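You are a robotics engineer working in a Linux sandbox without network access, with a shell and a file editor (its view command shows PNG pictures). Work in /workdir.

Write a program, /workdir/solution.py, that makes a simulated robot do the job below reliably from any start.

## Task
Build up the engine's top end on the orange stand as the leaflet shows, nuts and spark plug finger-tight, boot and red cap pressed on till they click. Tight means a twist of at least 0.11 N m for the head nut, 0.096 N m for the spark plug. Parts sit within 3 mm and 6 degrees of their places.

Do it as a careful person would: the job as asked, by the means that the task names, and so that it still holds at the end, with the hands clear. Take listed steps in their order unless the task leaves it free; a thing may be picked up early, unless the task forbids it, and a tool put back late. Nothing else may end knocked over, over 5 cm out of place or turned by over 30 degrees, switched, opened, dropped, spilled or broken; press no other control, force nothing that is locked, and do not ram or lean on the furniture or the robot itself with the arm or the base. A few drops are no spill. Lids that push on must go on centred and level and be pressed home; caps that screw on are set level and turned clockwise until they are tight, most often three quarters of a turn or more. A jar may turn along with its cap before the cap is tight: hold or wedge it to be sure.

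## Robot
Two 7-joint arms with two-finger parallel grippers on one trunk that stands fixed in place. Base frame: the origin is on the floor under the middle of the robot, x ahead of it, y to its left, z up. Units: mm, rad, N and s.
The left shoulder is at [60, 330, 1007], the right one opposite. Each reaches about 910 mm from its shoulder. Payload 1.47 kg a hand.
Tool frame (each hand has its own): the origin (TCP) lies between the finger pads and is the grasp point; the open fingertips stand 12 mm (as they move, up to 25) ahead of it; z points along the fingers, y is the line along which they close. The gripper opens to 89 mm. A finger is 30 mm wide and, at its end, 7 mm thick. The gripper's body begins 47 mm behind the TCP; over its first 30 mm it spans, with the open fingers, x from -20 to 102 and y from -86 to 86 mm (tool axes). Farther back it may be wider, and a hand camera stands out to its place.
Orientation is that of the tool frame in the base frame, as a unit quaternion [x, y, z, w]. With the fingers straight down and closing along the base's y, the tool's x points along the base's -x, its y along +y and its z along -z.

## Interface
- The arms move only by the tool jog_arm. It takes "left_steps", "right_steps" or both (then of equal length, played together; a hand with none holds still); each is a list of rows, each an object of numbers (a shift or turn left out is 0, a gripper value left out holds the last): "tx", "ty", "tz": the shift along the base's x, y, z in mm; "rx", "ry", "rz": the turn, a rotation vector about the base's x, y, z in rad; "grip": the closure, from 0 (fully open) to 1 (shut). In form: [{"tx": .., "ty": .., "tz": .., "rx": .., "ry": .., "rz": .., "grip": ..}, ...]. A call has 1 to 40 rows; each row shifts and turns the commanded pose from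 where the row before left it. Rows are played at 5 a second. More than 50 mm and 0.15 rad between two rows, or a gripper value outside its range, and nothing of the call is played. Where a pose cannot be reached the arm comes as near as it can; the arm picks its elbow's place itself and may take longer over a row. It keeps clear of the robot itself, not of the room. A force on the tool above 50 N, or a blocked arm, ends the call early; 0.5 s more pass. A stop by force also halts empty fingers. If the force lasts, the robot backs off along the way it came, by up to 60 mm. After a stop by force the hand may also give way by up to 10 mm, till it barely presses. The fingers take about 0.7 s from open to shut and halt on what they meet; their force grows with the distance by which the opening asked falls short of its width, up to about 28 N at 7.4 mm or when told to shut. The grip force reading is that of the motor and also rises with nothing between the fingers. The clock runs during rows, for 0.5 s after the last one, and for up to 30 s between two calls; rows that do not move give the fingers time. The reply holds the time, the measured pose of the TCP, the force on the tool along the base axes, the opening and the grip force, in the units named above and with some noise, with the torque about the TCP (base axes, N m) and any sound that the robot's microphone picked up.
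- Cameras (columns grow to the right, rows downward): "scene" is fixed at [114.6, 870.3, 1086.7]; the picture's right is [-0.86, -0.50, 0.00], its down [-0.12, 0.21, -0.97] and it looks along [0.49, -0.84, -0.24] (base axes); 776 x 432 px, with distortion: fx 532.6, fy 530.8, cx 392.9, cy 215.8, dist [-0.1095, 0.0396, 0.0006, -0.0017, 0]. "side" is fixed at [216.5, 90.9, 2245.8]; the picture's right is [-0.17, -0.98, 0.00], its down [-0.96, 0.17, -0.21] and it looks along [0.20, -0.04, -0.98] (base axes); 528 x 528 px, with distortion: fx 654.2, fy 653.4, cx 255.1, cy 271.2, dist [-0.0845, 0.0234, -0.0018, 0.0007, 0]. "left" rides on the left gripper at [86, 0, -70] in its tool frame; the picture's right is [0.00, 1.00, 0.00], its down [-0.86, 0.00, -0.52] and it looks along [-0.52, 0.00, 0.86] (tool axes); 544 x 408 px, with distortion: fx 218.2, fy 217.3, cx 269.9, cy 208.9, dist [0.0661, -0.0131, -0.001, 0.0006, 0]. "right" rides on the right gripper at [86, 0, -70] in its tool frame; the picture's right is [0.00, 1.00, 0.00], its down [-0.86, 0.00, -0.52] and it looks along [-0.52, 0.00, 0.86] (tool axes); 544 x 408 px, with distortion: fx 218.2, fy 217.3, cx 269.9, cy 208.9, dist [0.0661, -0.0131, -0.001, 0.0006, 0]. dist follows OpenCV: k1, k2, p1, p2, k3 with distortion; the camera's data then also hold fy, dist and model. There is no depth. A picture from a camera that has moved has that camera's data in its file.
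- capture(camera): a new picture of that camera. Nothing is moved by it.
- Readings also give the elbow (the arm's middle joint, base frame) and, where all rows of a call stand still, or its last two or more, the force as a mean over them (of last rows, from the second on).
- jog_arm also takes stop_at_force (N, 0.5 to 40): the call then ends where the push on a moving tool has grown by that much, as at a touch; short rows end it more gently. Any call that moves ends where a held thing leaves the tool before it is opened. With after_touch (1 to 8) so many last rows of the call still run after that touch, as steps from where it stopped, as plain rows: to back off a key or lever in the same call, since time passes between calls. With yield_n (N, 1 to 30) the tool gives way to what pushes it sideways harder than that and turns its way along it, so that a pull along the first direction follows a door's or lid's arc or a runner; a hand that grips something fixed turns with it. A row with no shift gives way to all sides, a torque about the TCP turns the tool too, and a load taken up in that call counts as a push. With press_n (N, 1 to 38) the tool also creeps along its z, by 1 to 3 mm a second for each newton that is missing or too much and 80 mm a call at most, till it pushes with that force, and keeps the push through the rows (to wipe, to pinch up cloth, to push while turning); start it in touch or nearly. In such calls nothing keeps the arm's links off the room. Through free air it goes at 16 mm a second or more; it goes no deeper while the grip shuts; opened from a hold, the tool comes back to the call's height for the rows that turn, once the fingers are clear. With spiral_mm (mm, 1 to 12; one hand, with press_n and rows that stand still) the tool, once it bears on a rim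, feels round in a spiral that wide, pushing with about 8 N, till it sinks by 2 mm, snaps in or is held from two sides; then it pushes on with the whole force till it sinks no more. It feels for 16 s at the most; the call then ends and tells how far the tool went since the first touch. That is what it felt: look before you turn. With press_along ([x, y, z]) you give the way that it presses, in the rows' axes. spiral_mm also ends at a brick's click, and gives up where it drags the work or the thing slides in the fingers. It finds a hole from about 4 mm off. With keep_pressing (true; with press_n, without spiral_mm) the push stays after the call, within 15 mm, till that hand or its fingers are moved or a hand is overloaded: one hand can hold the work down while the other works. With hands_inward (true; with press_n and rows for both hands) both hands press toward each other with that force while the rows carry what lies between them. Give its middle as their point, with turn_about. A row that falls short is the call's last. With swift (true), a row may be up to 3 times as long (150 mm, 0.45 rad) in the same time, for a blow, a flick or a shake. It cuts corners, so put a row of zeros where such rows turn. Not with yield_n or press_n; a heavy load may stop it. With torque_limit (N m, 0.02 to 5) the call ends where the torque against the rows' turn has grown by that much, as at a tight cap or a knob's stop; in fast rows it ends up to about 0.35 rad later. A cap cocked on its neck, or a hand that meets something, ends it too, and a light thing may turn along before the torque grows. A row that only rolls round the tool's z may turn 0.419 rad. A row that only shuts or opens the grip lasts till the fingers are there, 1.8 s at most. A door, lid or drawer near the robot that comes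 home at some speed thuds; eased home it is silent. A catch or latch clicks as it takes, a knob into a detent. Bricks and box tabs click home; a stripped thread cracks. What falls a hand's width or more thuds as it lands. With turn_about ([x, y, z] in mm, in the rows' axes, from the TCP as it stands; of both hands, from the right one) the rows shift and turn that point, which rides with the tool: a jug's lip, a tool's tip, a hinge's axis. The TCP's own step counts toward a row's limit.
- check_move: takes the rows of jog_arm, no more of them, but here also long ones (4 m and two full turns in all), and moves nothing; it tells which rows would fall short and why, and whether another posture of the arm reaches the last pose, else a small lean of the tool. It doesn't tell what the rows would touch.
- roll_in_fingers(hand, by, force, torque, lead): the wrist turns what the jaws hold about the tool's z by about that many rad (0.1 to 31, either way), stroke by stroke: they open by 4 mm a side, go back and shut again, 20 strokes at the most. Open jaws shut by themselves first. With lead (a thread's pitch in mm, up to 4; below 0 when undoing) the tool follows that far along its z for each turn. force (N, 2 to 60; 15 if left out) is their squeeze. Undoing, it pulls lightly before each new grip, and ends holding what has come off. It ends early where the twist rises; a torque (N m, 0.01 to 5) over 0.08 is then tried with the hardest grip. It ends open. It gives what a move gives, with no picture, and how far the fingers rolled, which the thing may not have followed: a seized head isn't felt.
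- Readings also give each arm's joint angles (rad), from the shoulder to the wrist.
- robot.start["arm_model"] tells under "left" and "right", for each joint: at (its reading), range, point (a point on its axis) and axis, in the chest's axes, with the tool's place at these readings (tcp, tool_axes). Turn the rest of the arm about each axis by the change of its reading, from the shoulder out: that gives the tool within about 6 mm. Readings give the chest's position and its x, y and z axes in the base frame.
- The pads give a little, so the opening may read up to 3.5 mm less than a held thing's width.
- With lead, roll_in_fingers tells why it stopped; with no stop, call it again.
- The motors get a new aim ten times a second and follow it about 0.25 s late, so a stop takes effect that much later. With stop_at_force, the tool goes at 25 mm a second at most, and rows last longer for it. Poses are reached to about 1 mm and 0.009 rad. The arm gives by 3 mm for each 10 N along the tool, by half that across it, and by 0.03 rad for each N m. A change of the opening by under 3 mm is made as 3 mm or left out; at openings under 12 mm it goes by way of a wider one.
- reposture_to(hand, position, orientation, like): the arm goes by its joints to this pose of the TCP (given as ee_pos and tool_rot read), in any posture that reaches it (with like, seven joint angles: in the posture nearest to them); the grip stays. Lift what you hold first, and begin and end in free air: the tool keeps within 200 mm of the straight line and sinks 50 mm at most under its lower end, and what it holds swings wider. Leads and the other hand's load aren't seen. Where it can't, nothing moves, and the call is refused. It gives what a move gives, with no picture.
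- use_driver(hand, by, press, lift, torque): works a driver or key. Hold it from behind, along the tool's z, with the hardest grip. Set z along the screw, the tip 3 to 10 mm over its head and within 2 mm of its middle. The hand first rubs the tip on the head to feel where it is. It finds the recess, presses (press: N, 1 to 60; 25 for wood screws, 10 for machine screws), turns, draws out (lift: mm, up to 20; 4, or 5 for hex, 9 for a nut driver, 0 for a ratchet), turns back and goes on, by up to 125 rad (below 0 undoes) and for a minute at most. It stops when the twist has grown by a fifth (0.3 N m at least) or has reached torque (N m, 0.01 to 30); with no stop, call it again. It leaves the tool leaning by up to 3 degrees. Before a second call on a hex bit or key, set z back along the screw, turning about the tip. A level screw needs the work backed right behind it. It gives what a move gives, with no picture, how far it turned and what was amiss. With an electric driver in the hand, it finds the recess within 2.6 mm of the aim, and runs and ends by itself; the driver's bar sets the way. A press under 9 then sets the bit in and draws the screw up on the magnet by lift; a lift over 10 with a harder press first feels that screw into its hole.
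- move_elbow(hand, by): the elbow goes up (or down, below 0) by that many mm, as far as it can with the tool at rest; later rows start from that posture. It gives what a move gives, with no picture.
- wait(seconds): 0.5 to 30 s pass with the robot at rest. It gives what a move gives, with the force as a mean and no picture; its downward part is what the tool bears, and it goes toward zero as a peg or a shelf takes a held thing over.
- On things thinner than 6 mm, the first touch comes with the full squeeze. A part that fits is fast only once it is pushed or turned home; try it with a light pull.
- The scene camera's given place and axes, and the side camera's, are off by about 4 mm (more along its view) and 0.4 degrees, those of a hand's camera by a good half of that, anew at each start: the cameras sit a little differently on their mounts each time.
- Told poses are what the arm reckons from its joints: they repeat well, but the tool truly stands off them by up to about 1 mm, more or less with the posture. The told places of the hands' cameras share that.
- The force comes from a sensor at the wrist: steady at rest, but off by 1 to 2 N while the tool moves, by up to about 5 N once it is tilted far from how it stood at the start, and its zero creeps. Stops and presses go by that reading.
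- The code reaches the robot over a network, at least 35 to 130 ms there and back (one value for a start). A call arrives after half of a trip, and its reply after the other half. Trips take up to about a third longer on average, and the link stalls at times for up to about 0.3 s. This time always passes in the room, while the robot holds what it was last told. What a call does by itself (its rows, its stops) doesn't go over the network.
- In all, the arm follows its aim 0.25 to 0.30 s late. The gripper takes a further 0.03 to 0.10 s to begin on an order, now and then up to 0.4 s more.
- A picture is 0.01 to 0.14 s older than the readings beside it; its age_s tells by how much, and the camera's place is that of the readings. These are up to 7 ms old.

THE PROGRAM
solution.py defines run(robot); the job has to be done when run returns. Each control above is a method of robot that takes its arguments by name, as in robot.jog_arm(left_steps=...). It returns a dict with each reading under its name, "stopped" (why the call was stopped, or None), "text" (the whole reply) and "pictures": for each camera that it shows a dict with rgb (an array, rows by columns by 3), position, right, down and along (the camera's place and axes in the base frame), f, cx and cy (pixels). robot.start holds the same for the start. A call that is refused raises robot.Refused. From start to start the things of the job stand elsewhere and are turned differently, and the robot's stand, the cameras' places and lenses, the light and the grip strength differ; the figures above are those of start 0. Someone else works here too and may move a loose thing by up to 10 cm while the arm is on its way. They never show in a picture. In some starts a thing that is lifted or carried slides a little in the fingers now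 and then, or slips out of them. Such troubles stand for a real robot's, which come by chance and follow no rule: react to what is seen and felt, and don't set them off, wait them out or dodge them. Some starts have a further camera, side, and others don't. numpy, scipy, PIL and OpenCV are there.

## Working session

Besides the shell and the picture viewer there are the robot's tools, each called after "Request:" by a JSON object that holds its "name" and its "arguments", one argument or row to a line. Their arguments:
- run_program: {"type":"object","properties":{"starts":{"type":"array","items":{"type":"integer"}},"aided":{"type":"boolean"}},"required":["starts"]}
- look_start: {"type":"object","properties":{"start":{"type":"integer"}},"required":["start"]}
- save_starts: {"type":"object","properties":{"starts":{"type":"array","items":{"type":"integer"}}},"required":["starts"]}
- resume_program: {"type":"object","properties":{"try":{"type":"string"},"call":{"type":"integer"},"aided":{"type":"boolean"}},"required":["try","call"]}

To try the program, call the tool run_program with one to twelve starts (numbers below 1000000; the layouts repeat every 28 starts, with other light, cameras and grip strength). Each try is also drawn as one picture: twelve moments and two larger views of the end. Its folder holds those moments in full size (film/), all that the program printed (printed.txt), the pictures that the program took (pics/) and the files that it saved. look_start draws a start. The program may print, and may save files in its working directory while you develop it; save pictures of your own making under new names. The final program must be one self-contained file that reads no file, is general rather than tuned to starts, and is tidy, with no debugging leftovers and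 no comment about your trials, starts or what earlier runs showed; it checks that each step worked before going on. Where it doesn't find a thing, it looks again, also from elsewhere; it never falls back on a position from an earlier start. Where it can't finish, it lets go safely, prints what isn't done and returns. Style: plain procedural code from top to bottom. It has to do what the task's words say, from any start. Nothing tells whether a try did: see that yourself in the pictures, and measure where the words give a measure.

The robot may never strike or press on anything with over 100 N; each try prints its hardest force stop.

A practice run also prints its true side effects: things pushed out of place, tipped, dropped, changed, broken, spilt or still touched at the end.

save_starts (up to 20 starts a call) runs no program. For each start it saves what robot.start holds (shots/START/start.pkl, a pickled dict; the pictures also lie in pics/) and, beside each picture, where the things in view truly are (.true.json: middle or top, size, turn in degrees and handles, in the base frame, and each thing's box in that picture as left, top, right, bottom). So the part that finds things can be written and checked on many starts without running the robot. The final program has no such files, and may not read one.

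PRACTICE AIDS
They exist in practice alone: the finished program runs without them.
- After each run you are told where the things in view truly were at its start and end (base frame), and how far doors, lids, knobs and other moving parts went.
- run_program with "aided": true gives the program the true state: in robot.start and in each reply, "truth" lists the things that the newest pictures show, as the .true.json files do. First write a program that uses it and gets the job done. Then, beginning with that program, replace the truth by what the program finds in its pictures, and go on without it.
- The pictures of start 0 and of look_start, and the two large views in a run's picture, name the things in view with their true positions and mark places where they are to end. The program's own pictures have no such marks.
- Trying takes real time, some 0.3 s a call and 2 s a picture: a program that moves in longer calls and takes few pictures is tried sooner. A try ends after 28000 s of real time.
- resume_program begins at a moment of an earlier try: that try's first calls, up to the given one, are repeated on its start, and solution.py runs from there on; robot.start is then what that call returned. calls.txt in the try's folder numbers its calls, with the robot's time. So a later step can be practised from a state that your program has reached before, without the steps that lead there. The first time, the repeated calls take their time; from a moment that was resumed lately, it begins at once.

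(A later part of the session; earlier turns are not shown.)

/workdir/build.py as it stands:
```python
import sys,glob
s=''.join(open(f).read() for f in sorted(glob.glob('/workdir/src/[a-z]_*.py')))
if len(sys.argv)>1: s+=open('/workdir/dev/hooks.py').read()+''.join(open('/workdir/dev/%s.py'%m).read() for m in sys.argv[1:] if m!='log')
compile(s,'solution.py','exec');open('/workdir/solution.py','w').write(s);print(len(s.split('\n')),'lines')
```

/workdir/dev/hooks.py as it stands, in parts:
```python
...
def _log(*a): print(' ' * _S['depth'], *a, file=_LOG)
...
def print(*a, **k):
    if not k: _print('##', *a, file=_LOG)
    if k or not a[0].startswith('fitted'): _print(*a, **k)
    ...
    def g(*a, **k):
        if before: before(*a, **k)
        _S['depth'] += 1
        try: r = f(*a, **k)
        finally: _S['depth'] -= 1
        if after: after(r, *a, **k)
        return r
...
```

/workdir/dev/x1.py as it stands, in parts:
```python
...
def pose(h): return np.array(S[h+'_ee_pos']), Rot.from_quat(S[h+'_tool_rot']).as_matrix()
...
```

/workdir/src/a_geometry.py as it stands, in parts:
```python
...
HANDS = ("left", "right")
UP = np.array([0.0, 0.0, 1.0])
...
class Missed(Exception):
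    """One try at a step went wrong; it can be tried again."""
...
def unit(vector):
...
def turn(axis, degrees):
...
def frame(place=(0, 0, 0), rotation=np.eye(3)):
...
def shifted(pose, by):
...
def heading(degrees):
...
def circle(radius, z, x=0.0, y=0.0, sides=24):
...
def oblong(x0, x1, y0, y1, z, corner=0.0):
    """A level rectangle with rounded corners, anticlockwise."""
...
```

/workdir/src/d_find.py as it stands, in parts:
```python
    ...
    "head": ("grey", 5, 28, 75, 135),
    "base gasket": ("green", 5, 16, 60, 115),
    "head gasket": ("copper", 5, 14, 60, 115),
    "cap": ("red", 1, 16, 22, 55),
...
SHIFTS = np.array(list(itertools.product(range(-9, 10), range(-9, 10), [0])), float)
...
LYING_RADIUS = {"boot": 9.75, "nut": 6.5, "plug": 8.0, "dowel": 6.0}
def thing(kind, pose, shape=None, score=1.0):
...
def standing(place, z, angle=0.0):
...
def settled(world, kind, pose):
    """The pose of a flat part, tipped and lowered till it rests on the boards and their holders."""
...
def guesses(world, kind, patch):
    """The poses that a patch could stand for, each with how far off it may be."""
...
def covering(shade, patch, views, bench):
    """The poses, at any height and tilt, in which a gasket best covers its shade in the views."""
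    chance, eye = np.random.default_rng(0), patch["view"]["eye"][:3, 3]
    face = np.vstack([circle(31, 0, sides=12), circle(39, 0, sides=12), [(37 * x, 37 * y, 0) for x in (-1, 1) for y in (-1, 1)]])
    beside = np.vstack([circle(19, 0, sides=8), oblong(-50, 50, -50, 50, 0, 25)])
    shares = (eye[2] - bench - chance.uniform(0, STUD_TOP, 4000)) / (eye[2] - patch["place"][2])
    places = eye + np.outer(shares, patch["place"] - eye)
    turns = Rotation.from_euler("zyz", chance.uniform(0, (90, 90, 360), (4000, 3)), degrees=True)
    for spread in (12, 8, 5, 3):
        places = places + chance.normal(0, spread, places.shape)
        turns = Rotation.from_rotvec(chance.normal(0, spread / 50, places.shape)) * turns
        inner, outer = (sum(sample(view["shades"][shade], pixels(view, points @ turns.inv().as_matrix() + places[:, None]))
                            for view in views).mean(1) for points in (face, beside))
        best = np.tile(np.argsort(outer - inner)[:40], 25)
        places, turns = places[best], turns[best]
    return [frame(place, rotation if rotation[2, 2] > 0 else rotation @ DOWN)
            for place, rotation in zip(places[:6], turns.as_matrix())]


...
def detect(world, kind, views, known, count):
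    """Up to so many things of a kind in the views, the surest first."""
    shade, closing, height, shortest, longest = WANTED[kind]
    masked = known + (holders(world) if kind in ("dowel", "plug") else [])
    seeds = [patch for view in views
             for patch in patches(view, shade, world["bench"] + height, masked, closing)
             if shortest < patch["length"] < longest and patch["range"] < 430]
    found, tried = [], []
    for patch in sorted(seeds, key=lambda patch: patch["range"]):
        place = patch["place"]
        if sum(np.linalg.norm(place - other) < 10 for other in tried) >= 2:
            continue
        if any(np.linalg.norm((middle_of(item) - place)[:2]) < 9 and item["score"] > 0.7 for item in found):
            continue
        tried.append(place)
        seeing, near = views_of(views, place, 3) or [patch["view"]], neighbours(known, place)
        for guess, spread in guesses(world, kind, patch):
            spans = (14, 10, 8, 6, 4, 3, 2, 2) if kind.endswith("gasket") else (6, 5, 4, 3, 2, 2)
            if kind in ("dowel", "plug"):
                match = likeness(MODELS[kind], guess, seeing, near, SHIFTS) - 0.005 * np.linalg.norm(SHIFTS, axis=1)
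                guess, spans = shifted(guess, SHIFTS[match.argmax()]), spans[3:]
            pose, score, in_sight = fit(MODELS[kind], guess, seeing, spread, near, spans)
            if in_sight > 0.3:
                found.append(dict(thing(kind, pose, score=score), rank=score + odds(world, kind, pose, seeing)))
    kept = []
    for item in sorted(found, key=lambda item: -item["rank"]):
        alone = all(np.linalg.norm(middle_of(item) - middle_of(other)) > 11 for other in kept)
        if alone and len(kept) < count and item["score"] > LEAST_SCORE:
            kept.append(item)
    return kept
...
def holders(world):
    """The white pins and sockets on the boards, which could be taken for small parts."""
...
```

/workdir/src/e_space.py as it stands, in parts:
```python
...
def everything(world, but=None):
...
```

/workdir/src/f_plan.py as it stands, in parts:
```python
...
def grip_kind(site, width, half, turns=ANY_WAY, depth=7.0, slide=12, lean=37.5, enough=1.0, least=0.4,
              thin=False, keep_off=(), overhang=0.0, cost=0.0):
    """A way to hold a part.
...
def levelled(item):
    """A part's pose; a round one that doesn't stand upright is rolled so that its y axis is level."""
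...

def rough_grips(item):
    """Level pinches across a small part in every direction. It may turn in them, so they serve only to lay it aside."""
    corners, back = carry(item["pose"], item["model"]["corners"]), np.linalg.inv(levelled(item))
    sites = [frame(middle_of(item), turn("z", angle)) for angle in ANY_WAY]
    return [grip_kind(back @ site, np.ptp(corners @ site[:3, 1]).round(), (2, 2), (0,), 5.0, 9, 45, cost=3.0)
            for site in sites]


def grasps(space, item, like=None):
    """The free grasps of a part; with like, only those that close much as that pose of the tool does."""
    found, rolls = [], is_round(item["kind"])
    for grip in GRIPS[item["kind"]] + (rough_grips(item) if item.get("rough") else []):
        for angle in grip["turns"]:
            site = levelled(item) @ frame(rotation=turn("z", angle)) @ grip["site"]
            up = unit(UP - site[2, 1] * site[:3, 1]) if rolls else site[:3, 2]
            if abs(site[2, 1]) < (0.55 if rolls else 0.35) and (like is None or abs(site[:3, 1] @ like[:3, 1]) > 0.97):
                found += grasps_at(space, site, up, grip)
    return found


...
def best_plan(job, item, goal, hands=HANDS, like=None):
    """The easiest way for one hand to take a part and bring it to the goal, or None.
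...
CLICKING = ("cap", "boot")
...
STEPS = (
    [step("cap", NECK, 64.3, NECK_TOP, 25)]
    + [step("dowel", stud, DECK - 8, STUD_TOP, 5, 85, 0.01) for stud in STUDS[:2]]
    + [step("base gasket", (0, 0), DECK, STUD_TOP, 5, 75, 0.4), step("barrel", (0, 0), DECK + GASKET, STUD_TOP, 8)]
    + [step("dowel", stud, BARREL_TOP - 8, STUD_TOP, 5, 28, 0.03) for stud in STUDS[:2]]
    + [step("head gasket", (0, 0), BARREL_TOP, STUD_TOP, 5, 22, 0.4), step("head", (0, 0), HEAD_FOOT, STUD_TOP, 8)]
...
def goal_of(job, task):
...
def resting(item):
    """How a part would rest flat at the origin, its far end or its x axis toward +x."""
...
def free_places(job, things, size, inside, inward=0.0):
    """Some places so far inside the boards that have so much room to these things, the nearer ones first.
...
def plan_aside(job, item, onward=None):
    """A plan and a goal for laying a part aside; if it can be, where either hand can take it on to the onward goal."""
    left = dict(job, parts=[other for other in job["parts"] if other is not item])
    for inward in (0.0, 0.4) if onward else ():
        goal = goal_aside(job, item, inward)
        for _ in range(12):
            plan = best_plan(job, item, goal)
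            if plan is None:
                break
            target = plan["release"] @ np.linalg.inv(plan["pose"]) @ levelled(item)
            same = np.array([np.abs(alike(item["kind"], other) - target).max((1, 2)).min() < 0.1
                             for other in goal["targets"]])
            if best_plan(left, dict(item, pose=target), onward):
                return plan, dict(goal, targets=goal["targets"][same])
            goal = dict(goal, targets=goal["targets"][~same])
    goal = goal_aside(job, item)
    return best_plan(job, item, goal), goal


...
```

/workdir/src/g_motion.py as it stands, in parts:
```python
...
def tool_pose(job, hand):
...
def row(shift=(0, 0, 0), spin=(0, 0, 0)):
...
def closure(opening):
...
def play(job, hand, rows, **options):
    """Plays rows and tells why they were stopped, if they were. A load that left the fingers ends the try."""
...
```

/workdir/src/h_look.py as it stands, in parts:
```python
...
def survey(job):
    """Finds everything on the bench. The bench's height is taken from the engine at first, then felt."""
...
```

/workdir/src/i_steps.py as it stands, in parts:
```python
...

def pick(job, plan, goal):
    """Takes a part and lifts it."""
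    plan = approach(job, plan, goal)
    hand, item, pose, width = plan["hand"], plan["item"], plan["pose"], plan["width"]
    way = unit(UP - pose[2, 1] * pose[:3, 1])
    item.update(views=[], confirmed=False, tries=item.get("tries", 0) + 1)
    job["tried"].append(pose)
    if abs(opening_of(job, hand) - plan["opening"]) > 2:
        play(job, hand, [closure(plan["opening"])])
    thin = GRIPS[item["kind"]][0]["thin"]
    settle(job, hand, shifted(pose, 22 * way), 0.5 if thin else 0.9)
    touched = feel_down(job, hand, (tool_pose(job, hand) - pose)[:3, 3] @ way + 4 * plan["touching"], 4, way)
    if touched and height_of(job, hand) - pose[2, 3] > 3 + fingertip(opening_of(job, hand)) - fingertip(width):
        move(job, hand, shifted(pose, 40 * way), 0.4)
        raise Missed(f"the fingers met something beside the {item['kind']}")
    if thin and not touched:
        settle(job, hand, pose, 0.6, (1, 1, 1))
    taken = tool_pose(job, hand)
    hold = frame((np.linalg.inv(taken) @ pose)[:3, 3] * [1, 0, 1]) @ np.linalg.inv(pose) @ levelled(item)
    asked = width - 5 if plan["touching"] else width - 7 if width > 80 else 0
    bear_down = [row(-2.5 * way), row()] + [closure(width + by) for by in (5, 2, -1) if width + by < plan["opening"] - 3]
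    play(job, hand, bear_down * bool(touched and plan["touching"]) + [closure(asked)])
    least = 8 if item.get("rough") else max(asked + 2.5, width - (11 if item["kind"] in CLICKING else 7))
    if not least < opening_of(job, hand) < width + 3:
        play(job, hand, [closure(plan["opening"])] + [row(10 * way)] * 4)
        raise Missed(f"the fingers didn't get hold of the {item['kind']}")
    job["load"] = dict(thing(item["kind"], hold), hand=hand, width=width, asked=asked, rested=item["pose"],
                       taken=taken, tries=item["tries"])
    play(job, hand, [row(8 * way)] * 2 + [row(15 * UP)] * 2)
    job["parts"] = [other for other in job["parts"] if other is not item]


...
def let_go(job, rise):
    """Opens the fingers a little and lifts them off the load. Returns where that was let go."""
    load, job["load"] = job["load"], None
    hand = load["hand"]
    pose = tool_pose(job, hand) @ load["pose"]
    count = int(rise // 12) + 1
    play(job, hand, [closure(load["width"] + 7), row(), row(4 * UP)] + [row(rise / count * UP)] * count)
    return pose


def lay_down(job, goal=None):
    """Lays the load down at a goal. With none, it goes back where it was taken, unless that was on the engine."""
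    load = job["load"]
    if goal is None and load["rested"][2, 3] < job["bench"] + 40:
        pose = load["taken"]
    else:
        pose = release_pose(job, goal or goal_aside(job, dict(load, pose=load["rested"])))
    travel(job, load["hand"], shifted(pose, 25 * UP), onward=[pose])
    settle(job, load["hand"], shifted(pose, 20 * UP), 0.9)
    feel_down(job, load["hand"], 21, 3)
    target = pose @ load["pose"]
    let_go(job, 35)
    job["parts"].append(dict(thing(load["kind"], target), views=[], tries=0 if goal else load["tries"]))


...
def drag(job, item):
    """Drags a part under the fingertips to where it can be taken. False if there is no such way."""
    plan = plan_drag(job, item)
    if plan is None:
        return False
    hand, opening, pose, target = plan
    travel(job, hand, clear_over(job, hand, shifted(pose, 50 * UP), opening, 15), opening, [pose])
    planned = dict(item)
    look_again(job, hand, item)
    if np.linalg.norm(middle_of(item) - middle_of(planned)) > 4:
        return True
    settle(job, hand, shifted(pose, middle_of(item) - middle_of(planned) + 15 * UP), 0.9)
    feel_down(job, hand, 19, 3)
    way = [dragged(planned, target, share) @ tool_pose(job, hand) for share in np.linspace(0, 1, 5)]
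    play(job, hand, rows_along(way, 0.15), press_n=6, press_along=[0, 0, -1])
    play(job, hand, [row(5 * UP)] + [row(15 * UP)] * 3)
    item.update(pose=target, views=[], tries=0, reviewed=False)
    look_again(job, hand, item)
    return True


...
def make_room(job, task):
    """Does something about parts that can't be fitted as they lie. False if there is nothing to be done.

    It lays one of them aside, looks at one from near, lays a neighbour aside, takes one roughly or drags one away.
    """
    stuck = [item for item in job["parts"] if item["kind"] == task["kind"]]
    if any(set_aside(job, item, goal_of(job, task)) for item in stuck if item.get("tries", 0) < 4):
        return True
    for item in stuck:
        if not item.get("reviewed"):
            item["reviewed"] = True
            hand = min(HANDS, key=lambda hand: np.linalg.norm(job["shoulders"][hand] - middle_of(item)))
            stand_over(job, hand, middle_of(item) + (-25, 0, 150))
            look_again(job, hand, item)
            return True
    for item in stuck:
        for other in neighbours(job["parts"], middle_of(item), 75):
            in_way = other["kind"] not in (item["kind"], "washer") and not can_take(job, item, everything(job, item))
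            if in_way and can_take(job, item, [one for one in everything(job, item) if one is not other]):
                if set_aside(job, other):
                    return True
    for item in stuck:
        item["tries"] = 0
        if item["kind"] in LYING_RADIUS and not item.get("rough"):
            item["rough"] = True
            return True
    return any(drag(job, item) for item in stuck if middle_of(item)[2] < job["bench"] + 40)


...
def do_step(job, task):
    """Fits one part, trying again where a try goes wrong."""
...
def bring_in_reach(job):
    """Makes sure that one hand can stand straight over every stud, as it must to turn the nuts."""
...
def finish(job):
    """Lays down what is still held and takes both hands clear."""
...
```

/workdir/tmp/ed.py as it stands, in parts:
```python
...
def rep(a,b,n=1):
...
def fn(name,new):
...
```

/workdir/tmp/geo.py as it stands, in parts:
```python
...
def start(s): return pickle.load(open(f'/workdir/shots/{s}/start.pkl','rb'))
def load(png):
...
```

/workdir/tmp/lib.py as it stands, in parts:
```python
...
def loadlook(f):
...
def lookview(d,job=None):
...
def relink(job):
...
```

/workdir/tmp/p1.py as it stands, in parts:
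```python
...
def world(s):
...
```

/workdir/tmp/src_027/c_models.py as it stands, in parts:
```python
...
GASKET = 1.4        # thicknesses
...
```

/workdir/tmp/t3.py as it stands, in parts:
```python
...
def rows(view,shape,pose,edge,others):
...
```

```bash
cd /workdir/tmp; cat > e32.py <<'E'
from ed import *
rep('''    face = np.vstack([circle(31, 0, sides=12), circle(39, 0, sides=12), [(37 * x, 37 * y, 0) for x in (-1, 1) for y in (-1, 1)]])
''','''    face = np.vstack([circle(31, 0, sides=12), oblong(-39, 39, -39, 39, 0, 12), circle(38, 0, sides=8)])
''')
rep('''    masked = known + (holders(world) if kind in ("dowel", "plug") else [])
''','''    masked = known + (holders(world) if kind in ("dowel", "plug") else [])
    if shade in ("green", "copper"):  # nothing on the engine has these shades
        masked = [item for item in known if item["kind"] != "engine" or kind == "washer"]
''')
rep('''        for guess, spread in guesses(world, kind, patch):
            spans = (14, 10, 8, 6, 4, 3, 2, 2) if kind.endswith("gasket") else (6, 5, 4, 3, 2, 2)
''','''        options, spans = guesses(world, kind, patch), (6, 5, 4, 3, 2, 2)
        if kind.endswith("gasket"):
            seeing = seeing + [view for view in [patch["view"]] if not any(view is other for other in seeing)]
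            options += [(pose, [6, 6, 6, 10, 10, 10]) for pose in covering(shade, patch, seeing, world["bench"])]
            spans = (14, 10, 8, 6, 4, 3, 2, 2)
        for guess, spread in options:
''')
rep('''                guess, spans = shifted(guess, SHIFTS[match.argmax()]), spans[3:]
''','''                guess, spans = shifted(guess, SHIFTS[match.argmax()]), spans[-3:]
''')
rep('''"green", 5, 16, 60, 115)''','''"green", 5, 16, 50, 260)''')
rep('''"copper", 5, 14, 60, 115)''','''"copper", 5, 14, 50, 260)''')
rep('''def rough_grips(item):
    """Level pinches across a small part in every direction. It may turn in them, so they serve only to lay it aside."""
''','''def rough_grips(item):
    """Grips that serve only to lay a part aside: on a gasket's faces, or level across a small part in any direction."""
    if item["kind"].endswith("gasket"):
        return [grip_kind(frame(out * heading(angle) + UP * 0.7, turn("z", angle - 90) @ turn("x", -90)), GASKET,
                          (8, 6), (0, 90, 180, 270), 8.0, 12, 45) for angle, out in ((0, 35), (45, 46))]
''')
rep('''            if abs(site[2, 1]) < (0.55 if rolls else 0.35) and (like is None or abs(site[:3, 1] @ like[:3, 1]) > 0.97):
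''','''            level = abs(site[2, 1]) < (0.55 if rolls else 0.8 if item.get("rough") else 0.35) and up[2] > 0.3
            if level and (like is None or abs(site[:3, 1] @ like[:3, 1]) > 0.97):
''')
fn('goal_aside','''def tipped(item, tilt):
    """The poses of a part that stands on its edge, tilted so far from lying flat at the origin."""
    rotations = [turn("z", way) @ turn("x", tilt) @ turn("z", -way) for way in range(0, 360, 45)]
    return [frame(UP * (3 - (item["model"]["corners"] @ rotation[2]).min()), rotation) for rotation in rotations]


def goal_aside(job, item, inward=0.0, tilt=0):
    """Free places on the boards where a part can be laid down, or set on its edge with a tilt so that it tips over.

    A gasket may lie on a holder or over a board's edge.
    """
    kind, rest = item["kind"], levelled(dict(item, pose=resting(item)))
    size = np.abs(item["model"]["corners"] - item["model"]["middle"]).max() + 6
    angles = range(-90, 91, 30) if rest[2, 2] < 0.8 else range(0, 360, 30)
    if kind.endswith("gasket"):
        others = [other for other in everything(job, item) if other["kind"] != "board"]
        places = free_places(job, others, size, 10, inward)
        targets = [settled(job, kind, standing(place, 0, angle)) for place in places for angle in angles]
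    else:
        places = free_places(job, everything(job, item), size, 30, inward)
        targets = [frame(place, turn("z", angle)) @ rest for place in places for angle in angles]
    if tilt:
        targets = [target @ pose for target in targets for pose in tipped(item, tilt)]
    return {"targets": np.reshape(targets, (-1, 4, 4)), "entry": 30, "drop": 12.0, "drop cost": 0.5, "tilt": tilt}
''')
rep('''    goal = goal_aside(job, item)
    return best_plan(job, item, goal), goal
''','''    for tilt in (0, 35, 50) if item.get("rough") else (0,):
        goal = goal_aside(job, item, tilt=tilt)
        plan = best_plan(job, item, goal)
        if plan:
            return plan, goal
    return None, None
''')
rep('''    asked = width - 5 if plan["touching"] else width - 7 if width > 80 else 0
''','''    asked = width - 5 if plan["touching"] or width < 4 else width - 7 if width > 80 else 0
''')
rep('''    least = 8 if item.get("rough") else max(asked + 2.5, width - (11 if item["kind"] in CLICKING else 7))
''','''    least = max(asked + 2.5, min(8, width - 7) if item.get("rough") else width - (11 if item["kind"] in CLICKING else 7))
''')
rep('''    way = unit(UP - pose[2, 1] * pose[:3, 1])
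    item.update(''','''    way = way_out(pose)
    item.update(''')
rep('''def pick(job, plan, goal):''','''def way_out(pose):
    """The steepest way up along the fingers' pads."""
    return unit(UP - pose[2, 1] * pose[:3, 1])


def pick(job, plan, goal):''')
rep('''    count = int(rise // 12) + 1
    play(job, hand, [closure(load["width"] + 7), row(), row(4 * UP)] + [row(rise / count * UP)] * count)
''','''    count, way = int(rise // 12) + 1, way_out(tool_pose(job, hand))
    play(job, hand, [closure(load["width"] + 7), row(), row(4 * way)] + [row(rise / count * way)] * count)
''')
rep('''    job["parts"].append(dict(thing(load["kind"], target), views=[], tries=0 if goal else load["tries"]))
''','''    if not (goal and goal["tilt"]):  # what tips over has to be looked for
        job["parts"].append(dict(thing(load["kind"], target), views=[], tries=0 if goal else load["tries"]))
''')
rep('''        if item["kind"] in LYING_RADIUS and not item.get("rough"):''','''        if item["kind"] not in ("washer", "head") and not item.get("rough"):''')
rep('''tries=0, reviewed=False)''','''tries=0, reviewed=False, rough=False)''')
E
python e32.py; grep -n "def let_go" -A 10 ../src/i_steps.py; cat > t144.py <<'E'
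from lib import *
run='../runs/038_start144'
D=[loadlook(run+'/look%03d.pkl'%n) for n in (46,47,48)];job=relink(D[-1]['job']);V=[lookview(d,job) for d in D]
t=time.time();it=detect(job,'head gasket',V,job['parts']+[job['engine']],4);print([(i['pose'][:3,3],i['score']) for i in it],time.time()-t)
it=dict(it[0],views=[]);job['parts'].append(it);task=job['to do'][0]
print(best_plan(job,it,goal_of(job,task)))
for rough in (0,1):
    it['rough']=rough;t=time.time();p,g=plan_aside(job,it,goal_of(job,task))
    print(time.time()-t,p and (p['hand'],p['cost'],p['width'],p['opening'],g['tilt'],p['pose'],p['release']))
E
OMP_NUM_THREADS=1 python t144.py
```

```text
75:def let_go(job, rise):
76-    """Opens the fingers a little and lifts them off the load. Returns where that was let go."""
77-    load, job["load"] = job["load"], None
78-    hand = load["hand"]
79-    pose = tool_pose(job, hand) @ load["pose"]
80-    count, way = int(rise // 12) + 1, way_out(tool_pose(job, hand))
81-    play(job, hand, [closure(load["width"] + 7), row(), row(4 * way)] + [row(rise / count * way)] * count)
82-    return pose
83-
84-
85-def lay_down(job, goal=None):
[(array([599.8 ,  80.04, 863.75]), np.float64(0.6102478363312742)), (array([572.06,  72.41, 803.15]), np.float64(0.40852210395428445)), (array([549.47,  66.58, 758.12]), np.float64(0.393427515588655)), (array([593.95,  81.19, 836.54]), np.float64(0.2868443323639988))] 1.2407317161560059
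None
1.7024476528167725 None
5.096035957336426 ('right', np.float64(1.979555093206228), np.float64(1.4), np.float64(15.4), 35, array([[  0.23,   0.74,   0.63, 560.86],
       [  0.72,  -0.57,   0.4 ,  54.64],
       [  0.66,   0.36,  -0.66, 905.27],
       [  0.  ,   0.  ,   0.  ,   1.  ]]), array([[   0.37,   -0.37,   -0.85,  429.82],
       [  -0.81,   -0.58,   -0.1 , -277.05],
       [  -0.45,    0.73,   -0.51,  807.38],
       [   0.  ,    0.  ,    0.  ,    1.  ]]))
```

```bash
cd /workdir/tmp; python mkres.py 038_start144 look046 "
try: check_seat(job, 'right', task, task['seat'], (0, -60, 60))
except Missed as e: print(e)
do_step(job, task)" 038_start145 step12 'do_step(job, task)'; cd ..; python build.py resume; cat dev/fast.py
cat > dev/drops.py <<'E'

import random as _rnd
_DROP = {'armed': False}
_play0 = play
def play(job, hand, rows, **o):
    load = job['load']
    if load and load['hand'] == hand and _DROP['armed'] and _tb.extract_stack()[-2].name == 'go' and 'put' in [f.name for f in _tb.extract_stack()]:
        _DROP['armed'] = False
        k = int(_DROP['rnd'].uniform(_DROP['least'], 1) * (len(rows) - 1))
        _play0(job, hand, rows[:max(k - 6, 0)])
        job['load'] = None
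        _play0(job, hand, rows[max(k - 6, 0):k] + [dict(r, **closure(load['width'] + 14)) for r in rows[k:k + 2]])
        _play0(job, hand, [closure(0)])
        _log('FORCED', load['kind'], k, len(rows), tool_pose(job, hand)[:3, 3])
        raise Missed(f"the {load['kind']} was dropped at {k}/{len(rows)}")
    return _play0(job, hand, rows, **o)
_ORDER = [0, 3, 4, 7, 8, 9, 17, 18]
def run(robot):
    chest = np.array(robot.start["chest position"], float)
    job = {"robot": robot, "now": dict(robot.start), "load": None, "clicked": False, "cameras": {},
           "to do": [STEPS[i] for i in _ORDER] + [t for i, t in enumerate(STEPS) if i not in _ORDER],
           "shoulders": {"left": chest + (60, 330, 0), "right": chest + (60, -330, 0)},
           "banned": {hand: [] for hand in HANDS}, "tried": [], "mistakes": [],
           "offsets": np.array([(60, 60, 40), (-50, -70, 60), (0, 110, 90)]),
           "bench": chest[2] - 267, "low": np.array([0.0, -700.0]), "high": np.array([1000.0, 700.0]),
           "engine": None, "boards": [], "clutter": [], "parts": []}
    _DROP['rnd'] = _rnd.Random(str(robot.start['left_ee_pos']) + str(robot.start['right_ee_pos']))
    survey(job); bring_in_reach(job)
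    for _ in _ORDER:
        task = job['to do'][0]; _DROP.update(armed=True, least=0.45 if task['kind'].endswith('gasket') else 0.25)
        try:
            do_step(job, task); print('OK', task['kind'])
        except Failed as e:
            print('FAILED', task['kind'], e)
            if job['load']: let_go(job, 40)
            if task['kind'] in ('barrel', 'head', 'plug'): break
        job['to do'].pop(0)
    finish(job)
E
```

```text
038_start144 call ['232', '332.1', 's', 'jog_arm'] 332.1
038_start145 call ['313', '450.2', 's', 'jog_arm'] 450.2
2390 lines
_screw = screw_down
def screw_down(job, task):
    if task['kind'] == 'plug': _screw(job, task)
for _t in STEPS:
    if _t['kind'] == 'nut': _t['tight'] = _t['seat']
```

Request:
{"name": "resume_program", "arguments": {
  "try": "038_start144",
  "call": 232,
  "aided": true
}}

```text
start 144: the program crashed; ended at 342 s after 9 calls; force stops 0; side effects: none; picture: runs/039_start144/film.png
truly, at the start (base frame, mm): crankcase middle [563.0, 126.0, 823.0], turned -180.0 degrees; base gasket middle [615.0, 467.0, 758.0], turned -90.0 degrees; cylinder barrel middle [646.0, 285.0, 779.0], turned -154.0 degrees; hollow dowel middle [553.0, 467.0, 757.0], turned -98.0 degrees; hollow dowel middle [492.0, 549.0, 748.0], turned 116.0 degrees; hollow dowel middle [521.0, 296.0, 757.0], turned -128.0 degrees; hollow dowel middle [460.0, 298.0, 757.0], turned -177.0 degrees; head gasket middle [655.0, -192.0, 753.0], turned -115.0 degrees; cylinder head middle [593.0, -73.0, 762.0], turned -90.0 degrees; copper washer middle [486.0, -42.0, 758.0], turned -90.0 degrees; copper washer middle [486.0, -102.0, 758.0], turned -90.0 degrees; copper washer middle [486.0, -162.0, 758.0],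 turned -90.0 degrees; copper washer middle [485.0, -222.0, 758.0], turned -90.0 degrees; head nut middle [416.0, 44.0, 746.0], turned -54.0 degrees; head nut middle [470.0, -269.0, 755.0], turned 33.0 degrees; head nut middle [423.0, -119.0, 755.0], turned -86.0 degrees
truly, at the end (base frame, mm): crankcase middle [563.0, 126.0, 823.0], turned -180.0 degrees; base gasket middle [563.0, 111.0, 817.0], turned -180.0 degrees; cylinder barrel middle [557.0, 111.0, 847.0], turned -180.0 degrees; hollow dowel middle [531.0, 143.0, 877.0], turned -23.0 degrees; hollow dowel middle [595.0, 79.0, 877.0], turned -1.0 degrees; hollow dowel middle [531.0, 143.0, 816.0], turned -144.0 degrees; hollow dowel middle [595.0, 79.0, 816.0], turned 165.0 degrees; head gasket middle [601.0, 79.0, 865.0], turned 52.0 degrees; cylinder head middle [593.0, -73.0, 762.0], turned -90.0 degrees; copper washer middle [486.0, -42.0, 758.0], turned -90.0 degrees; copper washer middle [486.0, -102.0, 758.0], turned -90.0 degrees; copper washer middle [486.0, -162.0, 758.0], turned -90.0 degrees; copper washer middle [485.0, -222.0, 758.0], turned -90.0 degrees; head nut middle [416.0, 44.0, 746.0], turned -54.0 degrees; head nut middle [470.0, -269.0, 755.0], turned 33.0 degrees; head nut middle [423.0, -119.0, 755.0], turned -86.0 degrees
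Traceback (most recent call last):
  File "<string>", line 2, in <module>
  File "solution.py", line 2073, in check_seat
    raise Missed(f"the {kind} isn't seen in its place")
<run_path>.Missed: the head gasket isn't seen in its place

During handling of the above exception, another exception occurred:

Traceback (most recent call last):
  File "solution.py", line 2388, in run
    try: exec(body, globals(), dict(job=job, task=task))
         ~~~~^^^^^^^^^^^^^^^^^^^^^^^^^^^^^^^^^^^^^^^^^^^
  File "<string>", line 3, in <module>
  File "solution.py", line 2317, in print
    if k or not a[0].startswith('fitted'): _print(*a, **k)
                ^^^^^^^^^^^^^^^
AttributeError: 'Missed' object has no attribute 'startswith'
```

Request:
{"name": "resume_program", "arguments": {
  "try": "038_start145",
  "call": 313,
  "aided": true
}}

```text
start 145: the program ran to its end; ended at 522 s after 52 calls; force stops 0; side effects: none; picture: runs/040_start145/film.png
truly, at the start (base frame, mm): crankcase middle [700.0, 93.0, 823.0], turned 94.0 degrees; base gasket middle [815.0, 417.0, 758.0], turned -90.0 degrees; cylinder barrel middle [690.0, 507.0, 777.0], turned 164.0 degrees; hollow dowel middle [775.0, 341.0, 757.0], turned -163.0 degrees; hollow dowel middle [608.0, 351.0, 757.0], turned 180.0 degrees; hollow dowel middle [629.0, 208.0, 757.0], turned 122.0 degrees; hollow dowel middle [728.0, 418.0, 757.0], turned -139.0 degrees; head gasket middle [784.0, -337.0, 750.0], turned 70.0 degrees; cylinder head middle [812.0, -112.0, 762.0], turned -90.0 degrees; copper washer middle [705.0, -82.0, 758.0], turned -90.0 degrees; copper washer middle [705.0, -142.0, 758.0], turned -90.0 degrees; copper washer middle [705.0, -202.0, 758.0], turned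 -90.0 degrees; copper washer middle [705.0, -262.0, 758.0], turned -90.0 degrees; head nut middle [761.0, -25.0, 753.0], turned 3.0 degrees; head nut middle [581.0, -215.0, 746.0], turned -178.0 degrees; head nut middle [665.0, -317.0, 755.0], turned -131.0 degrees
truly, at the end (base frame, mm): crankcase middle [680.0, 103.0, 823.0], turned 95.0 degrees; base gasket middle [666.0, 102.0, 817.0], turned -85.0 degrees; cylinder barrel middle [665.0, 108.0, 847.0], turned 95.0 degrees; hollow dowel middle [636.0, 67.0, 816.0], turned -77.0 degrees; hollow dowel middle [694.0, 136.0, 816.0], turned 101.0 degrees; hollow dowel middle [694.0, 137.0, 877.0], turned 43.0 degrees; hollow dowel middle [636.0, 67.0, 877.0], turned -149.0 degrees; head gasket middle [666.0, 103.0, 878.0], turned 5.0 degrees; cylinder head middle [666.0, 102.0, 892.0], turned -85.0 degrees; copper washer middle [630.0, 130.0, 894.0], turned -137.0 degrees; copper washer middle [699.0, 73.0, 894.0], turned -34.0 degrees; copper washer middle [637.0, 67.0, 894.0], turned -59.0 degrees; copper washer middle [693.0, 137.0, 894.0], turned -123.0 degrees; head nut middle [761.0, -25.0, 753.0], turned 3.0 degrees; head nut middle [581.0, -215.0, 746.0], turned -178.0 degrees; head nut middle [665.0, -317.0, 755.0], turned -131.0 degrees
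```

```bash
cd /workdir/tmp; sed -i "s/not a\[0\].startswith/not str(a[0]).startswith/" ../dev/hooks.py; cd ..; python build.py resume
```

```text
2390 lines
```

Request:
{"name": "resume_program", "arguments": {
  "try": "038_start144",
  "call": 232,
  "aided": true
}}

```text
start 144: the program ran to its end; ended at 488 s after 125 calls; force stops 0; side effects: none; picture: runs/041_start144/film.png
truly, at the start (base frame, mm): crankcase middle [563.0, 126.0, 823.0], turned -180.0 degrees; base gasket middle [615.0, 467.0, 758.0], turned -90.0 degrees; cylinder barrel middle [646.0, 285.0, 779.0], turned -154.0 degrees; hollow dowel middle [553.0, 467.0, 757.0], turned -98.0 degrees; hollow dowel middle [492.0, 549.0, 748.0], turned 116.0 degrees; hollow dowel middle [521.0, 296.0, 757.0], turned -128.0 degrees; hollow dowel middle [460.0, 298.0, 757.0], turned -177.0 degrees; head gasket middle [655.0, -192.0, 753.0], turned -115.0 degrees; cylinder head middle [593.0, -73.0, 762.0], turned -90.0 degrees; copper washer middle [486.0, -42.0, 758.0], turned -90.0 degrees; copper washer middle [486.0, -102.0, 758.0], turned -90.0 degrees; copper washer middle [486.0, -162.0, 758.0], turned -90.0 degrees; copper washer middle [485.0, -222.0, 758.0], turned -90.0 degrees; head nut middle [416.0, 44.0, 746.0], turned -54.0 degrees; head nut middle [470.0, -269.0, 755.0], turned 33.0 degrees; head nut middle [423.0, -119.0, 755.0], turned -86.0 degrees
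truly, at the end (base frame, mm): crankcase middle [563.0, 126.0, 823.0], turned -180.0 degrees; base gasket middle [563.0, 111.0, 817.0], turned -180.0 degrees; cylinder barrel middle [557.0, 111.0, 847.0], turned -180.0 degrees; hollow dowel middle [531.0, 143.0, 877.0], turned -25.0 degrees; hollow dowel middle [595.0, 79.0, 877.0], turned -4.0 degrees; head gasket middle [563.0, 112.0, 878.0], turned 90.0 degrees; cylinder head middle [593.0, -73.0, 762.0], turned -90.0 degrees; copper washer middle [486.0, -42.0, 758.0], turned -90.0 degrees; copper washer middle [486.0, -102.0, 758.0], turned -90.0 degrees; copper washer middle [486.0, -162.0, 758.0], turned -90.0 degrees; copper washer middle [485.0, -222.0, 758.0], turned -90.0 degrees; head nut middle [416.0, 44.0, 746.0], turned -54.0 degrees; head nut middle [470.0, -269.0, 755.0], turned 33.0 degrees; head nut middle [423.0, -119.0, 755.0], turned -86.0 degrees; head nut middle [538.0, -278.0, 755.0], turned -106.0 degrees; spark plug middle [398.0, 394.0, 757.0], turned -50.0 degrees
the head gasket isn't seen in its place
```

```bash
cd /workdir/tmp; W=170 ./lg 041_start144 | head -70
```

```text
(no output)
```

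```bash
cd /workdir/tmp; cat lg; cut -c1-150 ../runs/041_start144/log.txt | grep -v "^ *\.\|^ *look" | head -50; grep -n FORCE ../runs/041_start144/log.txt | cut -c1-150
```

```text
#!/bin/bash
# lg RUN [from-pattern] [to-pattern]: compact log
sed -n "/${2:-SURVEY}/,/${3:-ZZZZ}/p" /workdir/runs/$1/log.txt | awk '/^ *lower to/{L=1} /^ *lowered/{L=0} /^ *look [0-9]/{k=$2;next} /^    [a-z ]+ [01]\.[0-9][0-9] \[/{next} /^ *\.[0-9]/{if(!L && $0!~/stopped|heard/)next} /^ *plan/{if($0!~/None/)next} /^ *engine/{if($2>0.55)next} /^ *(again|load|seen)/{$1="#"k" "$1} {print}' | sed -E 's/ J \[[^]]*\]//; s/ +/ /g; s/stopped in row ([0-9]+) \((left|right) hand\)/@\1/; s/the (left|right) tool went since the first touch:/went/; s/it sank and bears again, or is held from two sides/SANK/; s/\[ /[/g; s/ \]/]/g' | cut -c1-${W:-170}
 engine 0.53 0.49 [562.8 111.6 739.8] az-179.5 tilt0.0 raw [562.8 111.6 740.1] az-179.5 tilt0.0
 seen head gasket ['0.53/0.49'] None T[601.  79. 865.] y52 t68
 engine 0.54 0.48 [562.8 112.1 739.8] az-179.5 tilt0.0 raw [562.7 112.2 740.2] az-179.5 tilt0.1
 seen head gasket ['0.53/0.49', '0.54/0.48'] None T[601.  79. 865.] y52 t68
 engine 0.52 0.49 [563.1 111.4 739.8] az-179.7 tilt0.0 raw [563.  111.4 739.9] az-179.7 tilt0.0
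 seen head gasket ['0.54/0.48', '0.52/0.49'] None T[601.  79. 865.] y52 t68
## the head gasket isn't seen in its place
 STEP 7 head gasket t 341.7 real 19
  search {'head gasket': 1}
  plan head gasket None
  MAKE_ROOM
   SET_ASIDE
    plan head gasket None
    plan head gasket None
    plan head gasket None
   again head gasket 0.61 [601.2  78.3 865.7] az-37.2 tilt69.0 d [ 0.7 -0.3  0.5] T[601.  79. 865.] y52 t68
  plan head gasket None
  MAKE_ROOM
   SET_ASIDE
    plan head gasket None
    plan head gasket None
    plan head gasket None
  MAKE_ROOM
   SET_ASIDE
    plan head gasket None
    plan head gasket None
    plan head gasket None
    plan head gasket right c1.9 [562.   53.  907.1] op15 w1
    again head gasket 0.65 [598.3  76.  865.4] az-37.3 tilt68.8 d [-2.9 -2.3 -0.3] T[601.  79. 865.] y52 t68
    plan head gasket right c1.8 [559.1  51.1 906.9] op15 w1
    again head gasket 0.64 [599.5  78.9 865. ] az-37.2 tilt68.9 d [ 1.2  2.9 -0.4] T[601.  79. 865.] y52 t68
    plan head gasket right c1.8 [560.4  54.1 906.7] op15 w1
    LAY_DOWN
  search {'head gasket': 1}
  plan head gasket left c2.1 [ 374.1 -278.1  757.9] op89 w86
  again head gasket 0.64 [ 369.8 -285.1  747.1] az-135.6 tilt8.3 d [ 0.8 -1.7 -0.2] T[ 371. -285.  747.] y-136 t9
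  plan head gasket left c2.0 [ 368.6 -286.   757.2] op89 w86
  again head gasket 0.64 [ 370.4 -285.7  747.2] az-135.9 tilt8.7 d [ 0.6 -0.6  0. ] T[ 371. -285.  747.] y-136 t9
  plan head gasket left c1.7 [ 369.2 -286.7  757. ] op89 w86
  load 0.56/0.56/0.45 d [ 0.6  0.3 -1.4] a1.2 [562.3 109.7 917.5] T[562. 110. 916.] y90 t1
  engine 0.58 0.10 [563.2 111.5 739.8] az-179.7 tilt0.0 raw [563.2 111.5 739.9] az-179.7 tilt0.0
  lower to 886.5 drop 5.5
  lowered True
  engine 0.56 0.49 [563.7 111.7 739.8] az-179.9 tilt0.0 raw [563.7 111.7 740.3] az-179.9 tilt0.0
  seen head gasket ['0.74/0.88', '0.41/0.88'] [-0.3 -0.3  0.3] az0.4 tilt0.7 T[563. 112. 878.] y90 t0
129:   .485 l j10 [563.8 111.9 891.8] ln1 tw-66 F [-0.3, 0.0, 1.0] Mz -0.01 op 86.1 J [-0.4  1.  -0.9] stopped in row 10 (left hand): FORCE
130:   .486 l j3 [563.8 111.8 891.8] ln1 tw-66 F [-0.7, 0.1, 0.8] Mz -0.01 op 86.1 J [-0.4  1.  -0.9] stopped in row 3 (left hand): FORCE
```

```bash
cd /workdir/tmp; cat > e33.py <<'E'
from ed import *
rep('''free_places(job, others, size, 10, inward)''','''free_places(job, others, size, 80 if tilt else 10, inward)''')
rep('''free_places(job, everything(job, item), size, 30, inward)''','''free_places(job, everything(job, item), size, 80 if tilt else 30, inward)''')
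E
python e33.py; cd ..; python build.py drops
```

```text
2413 lines
```

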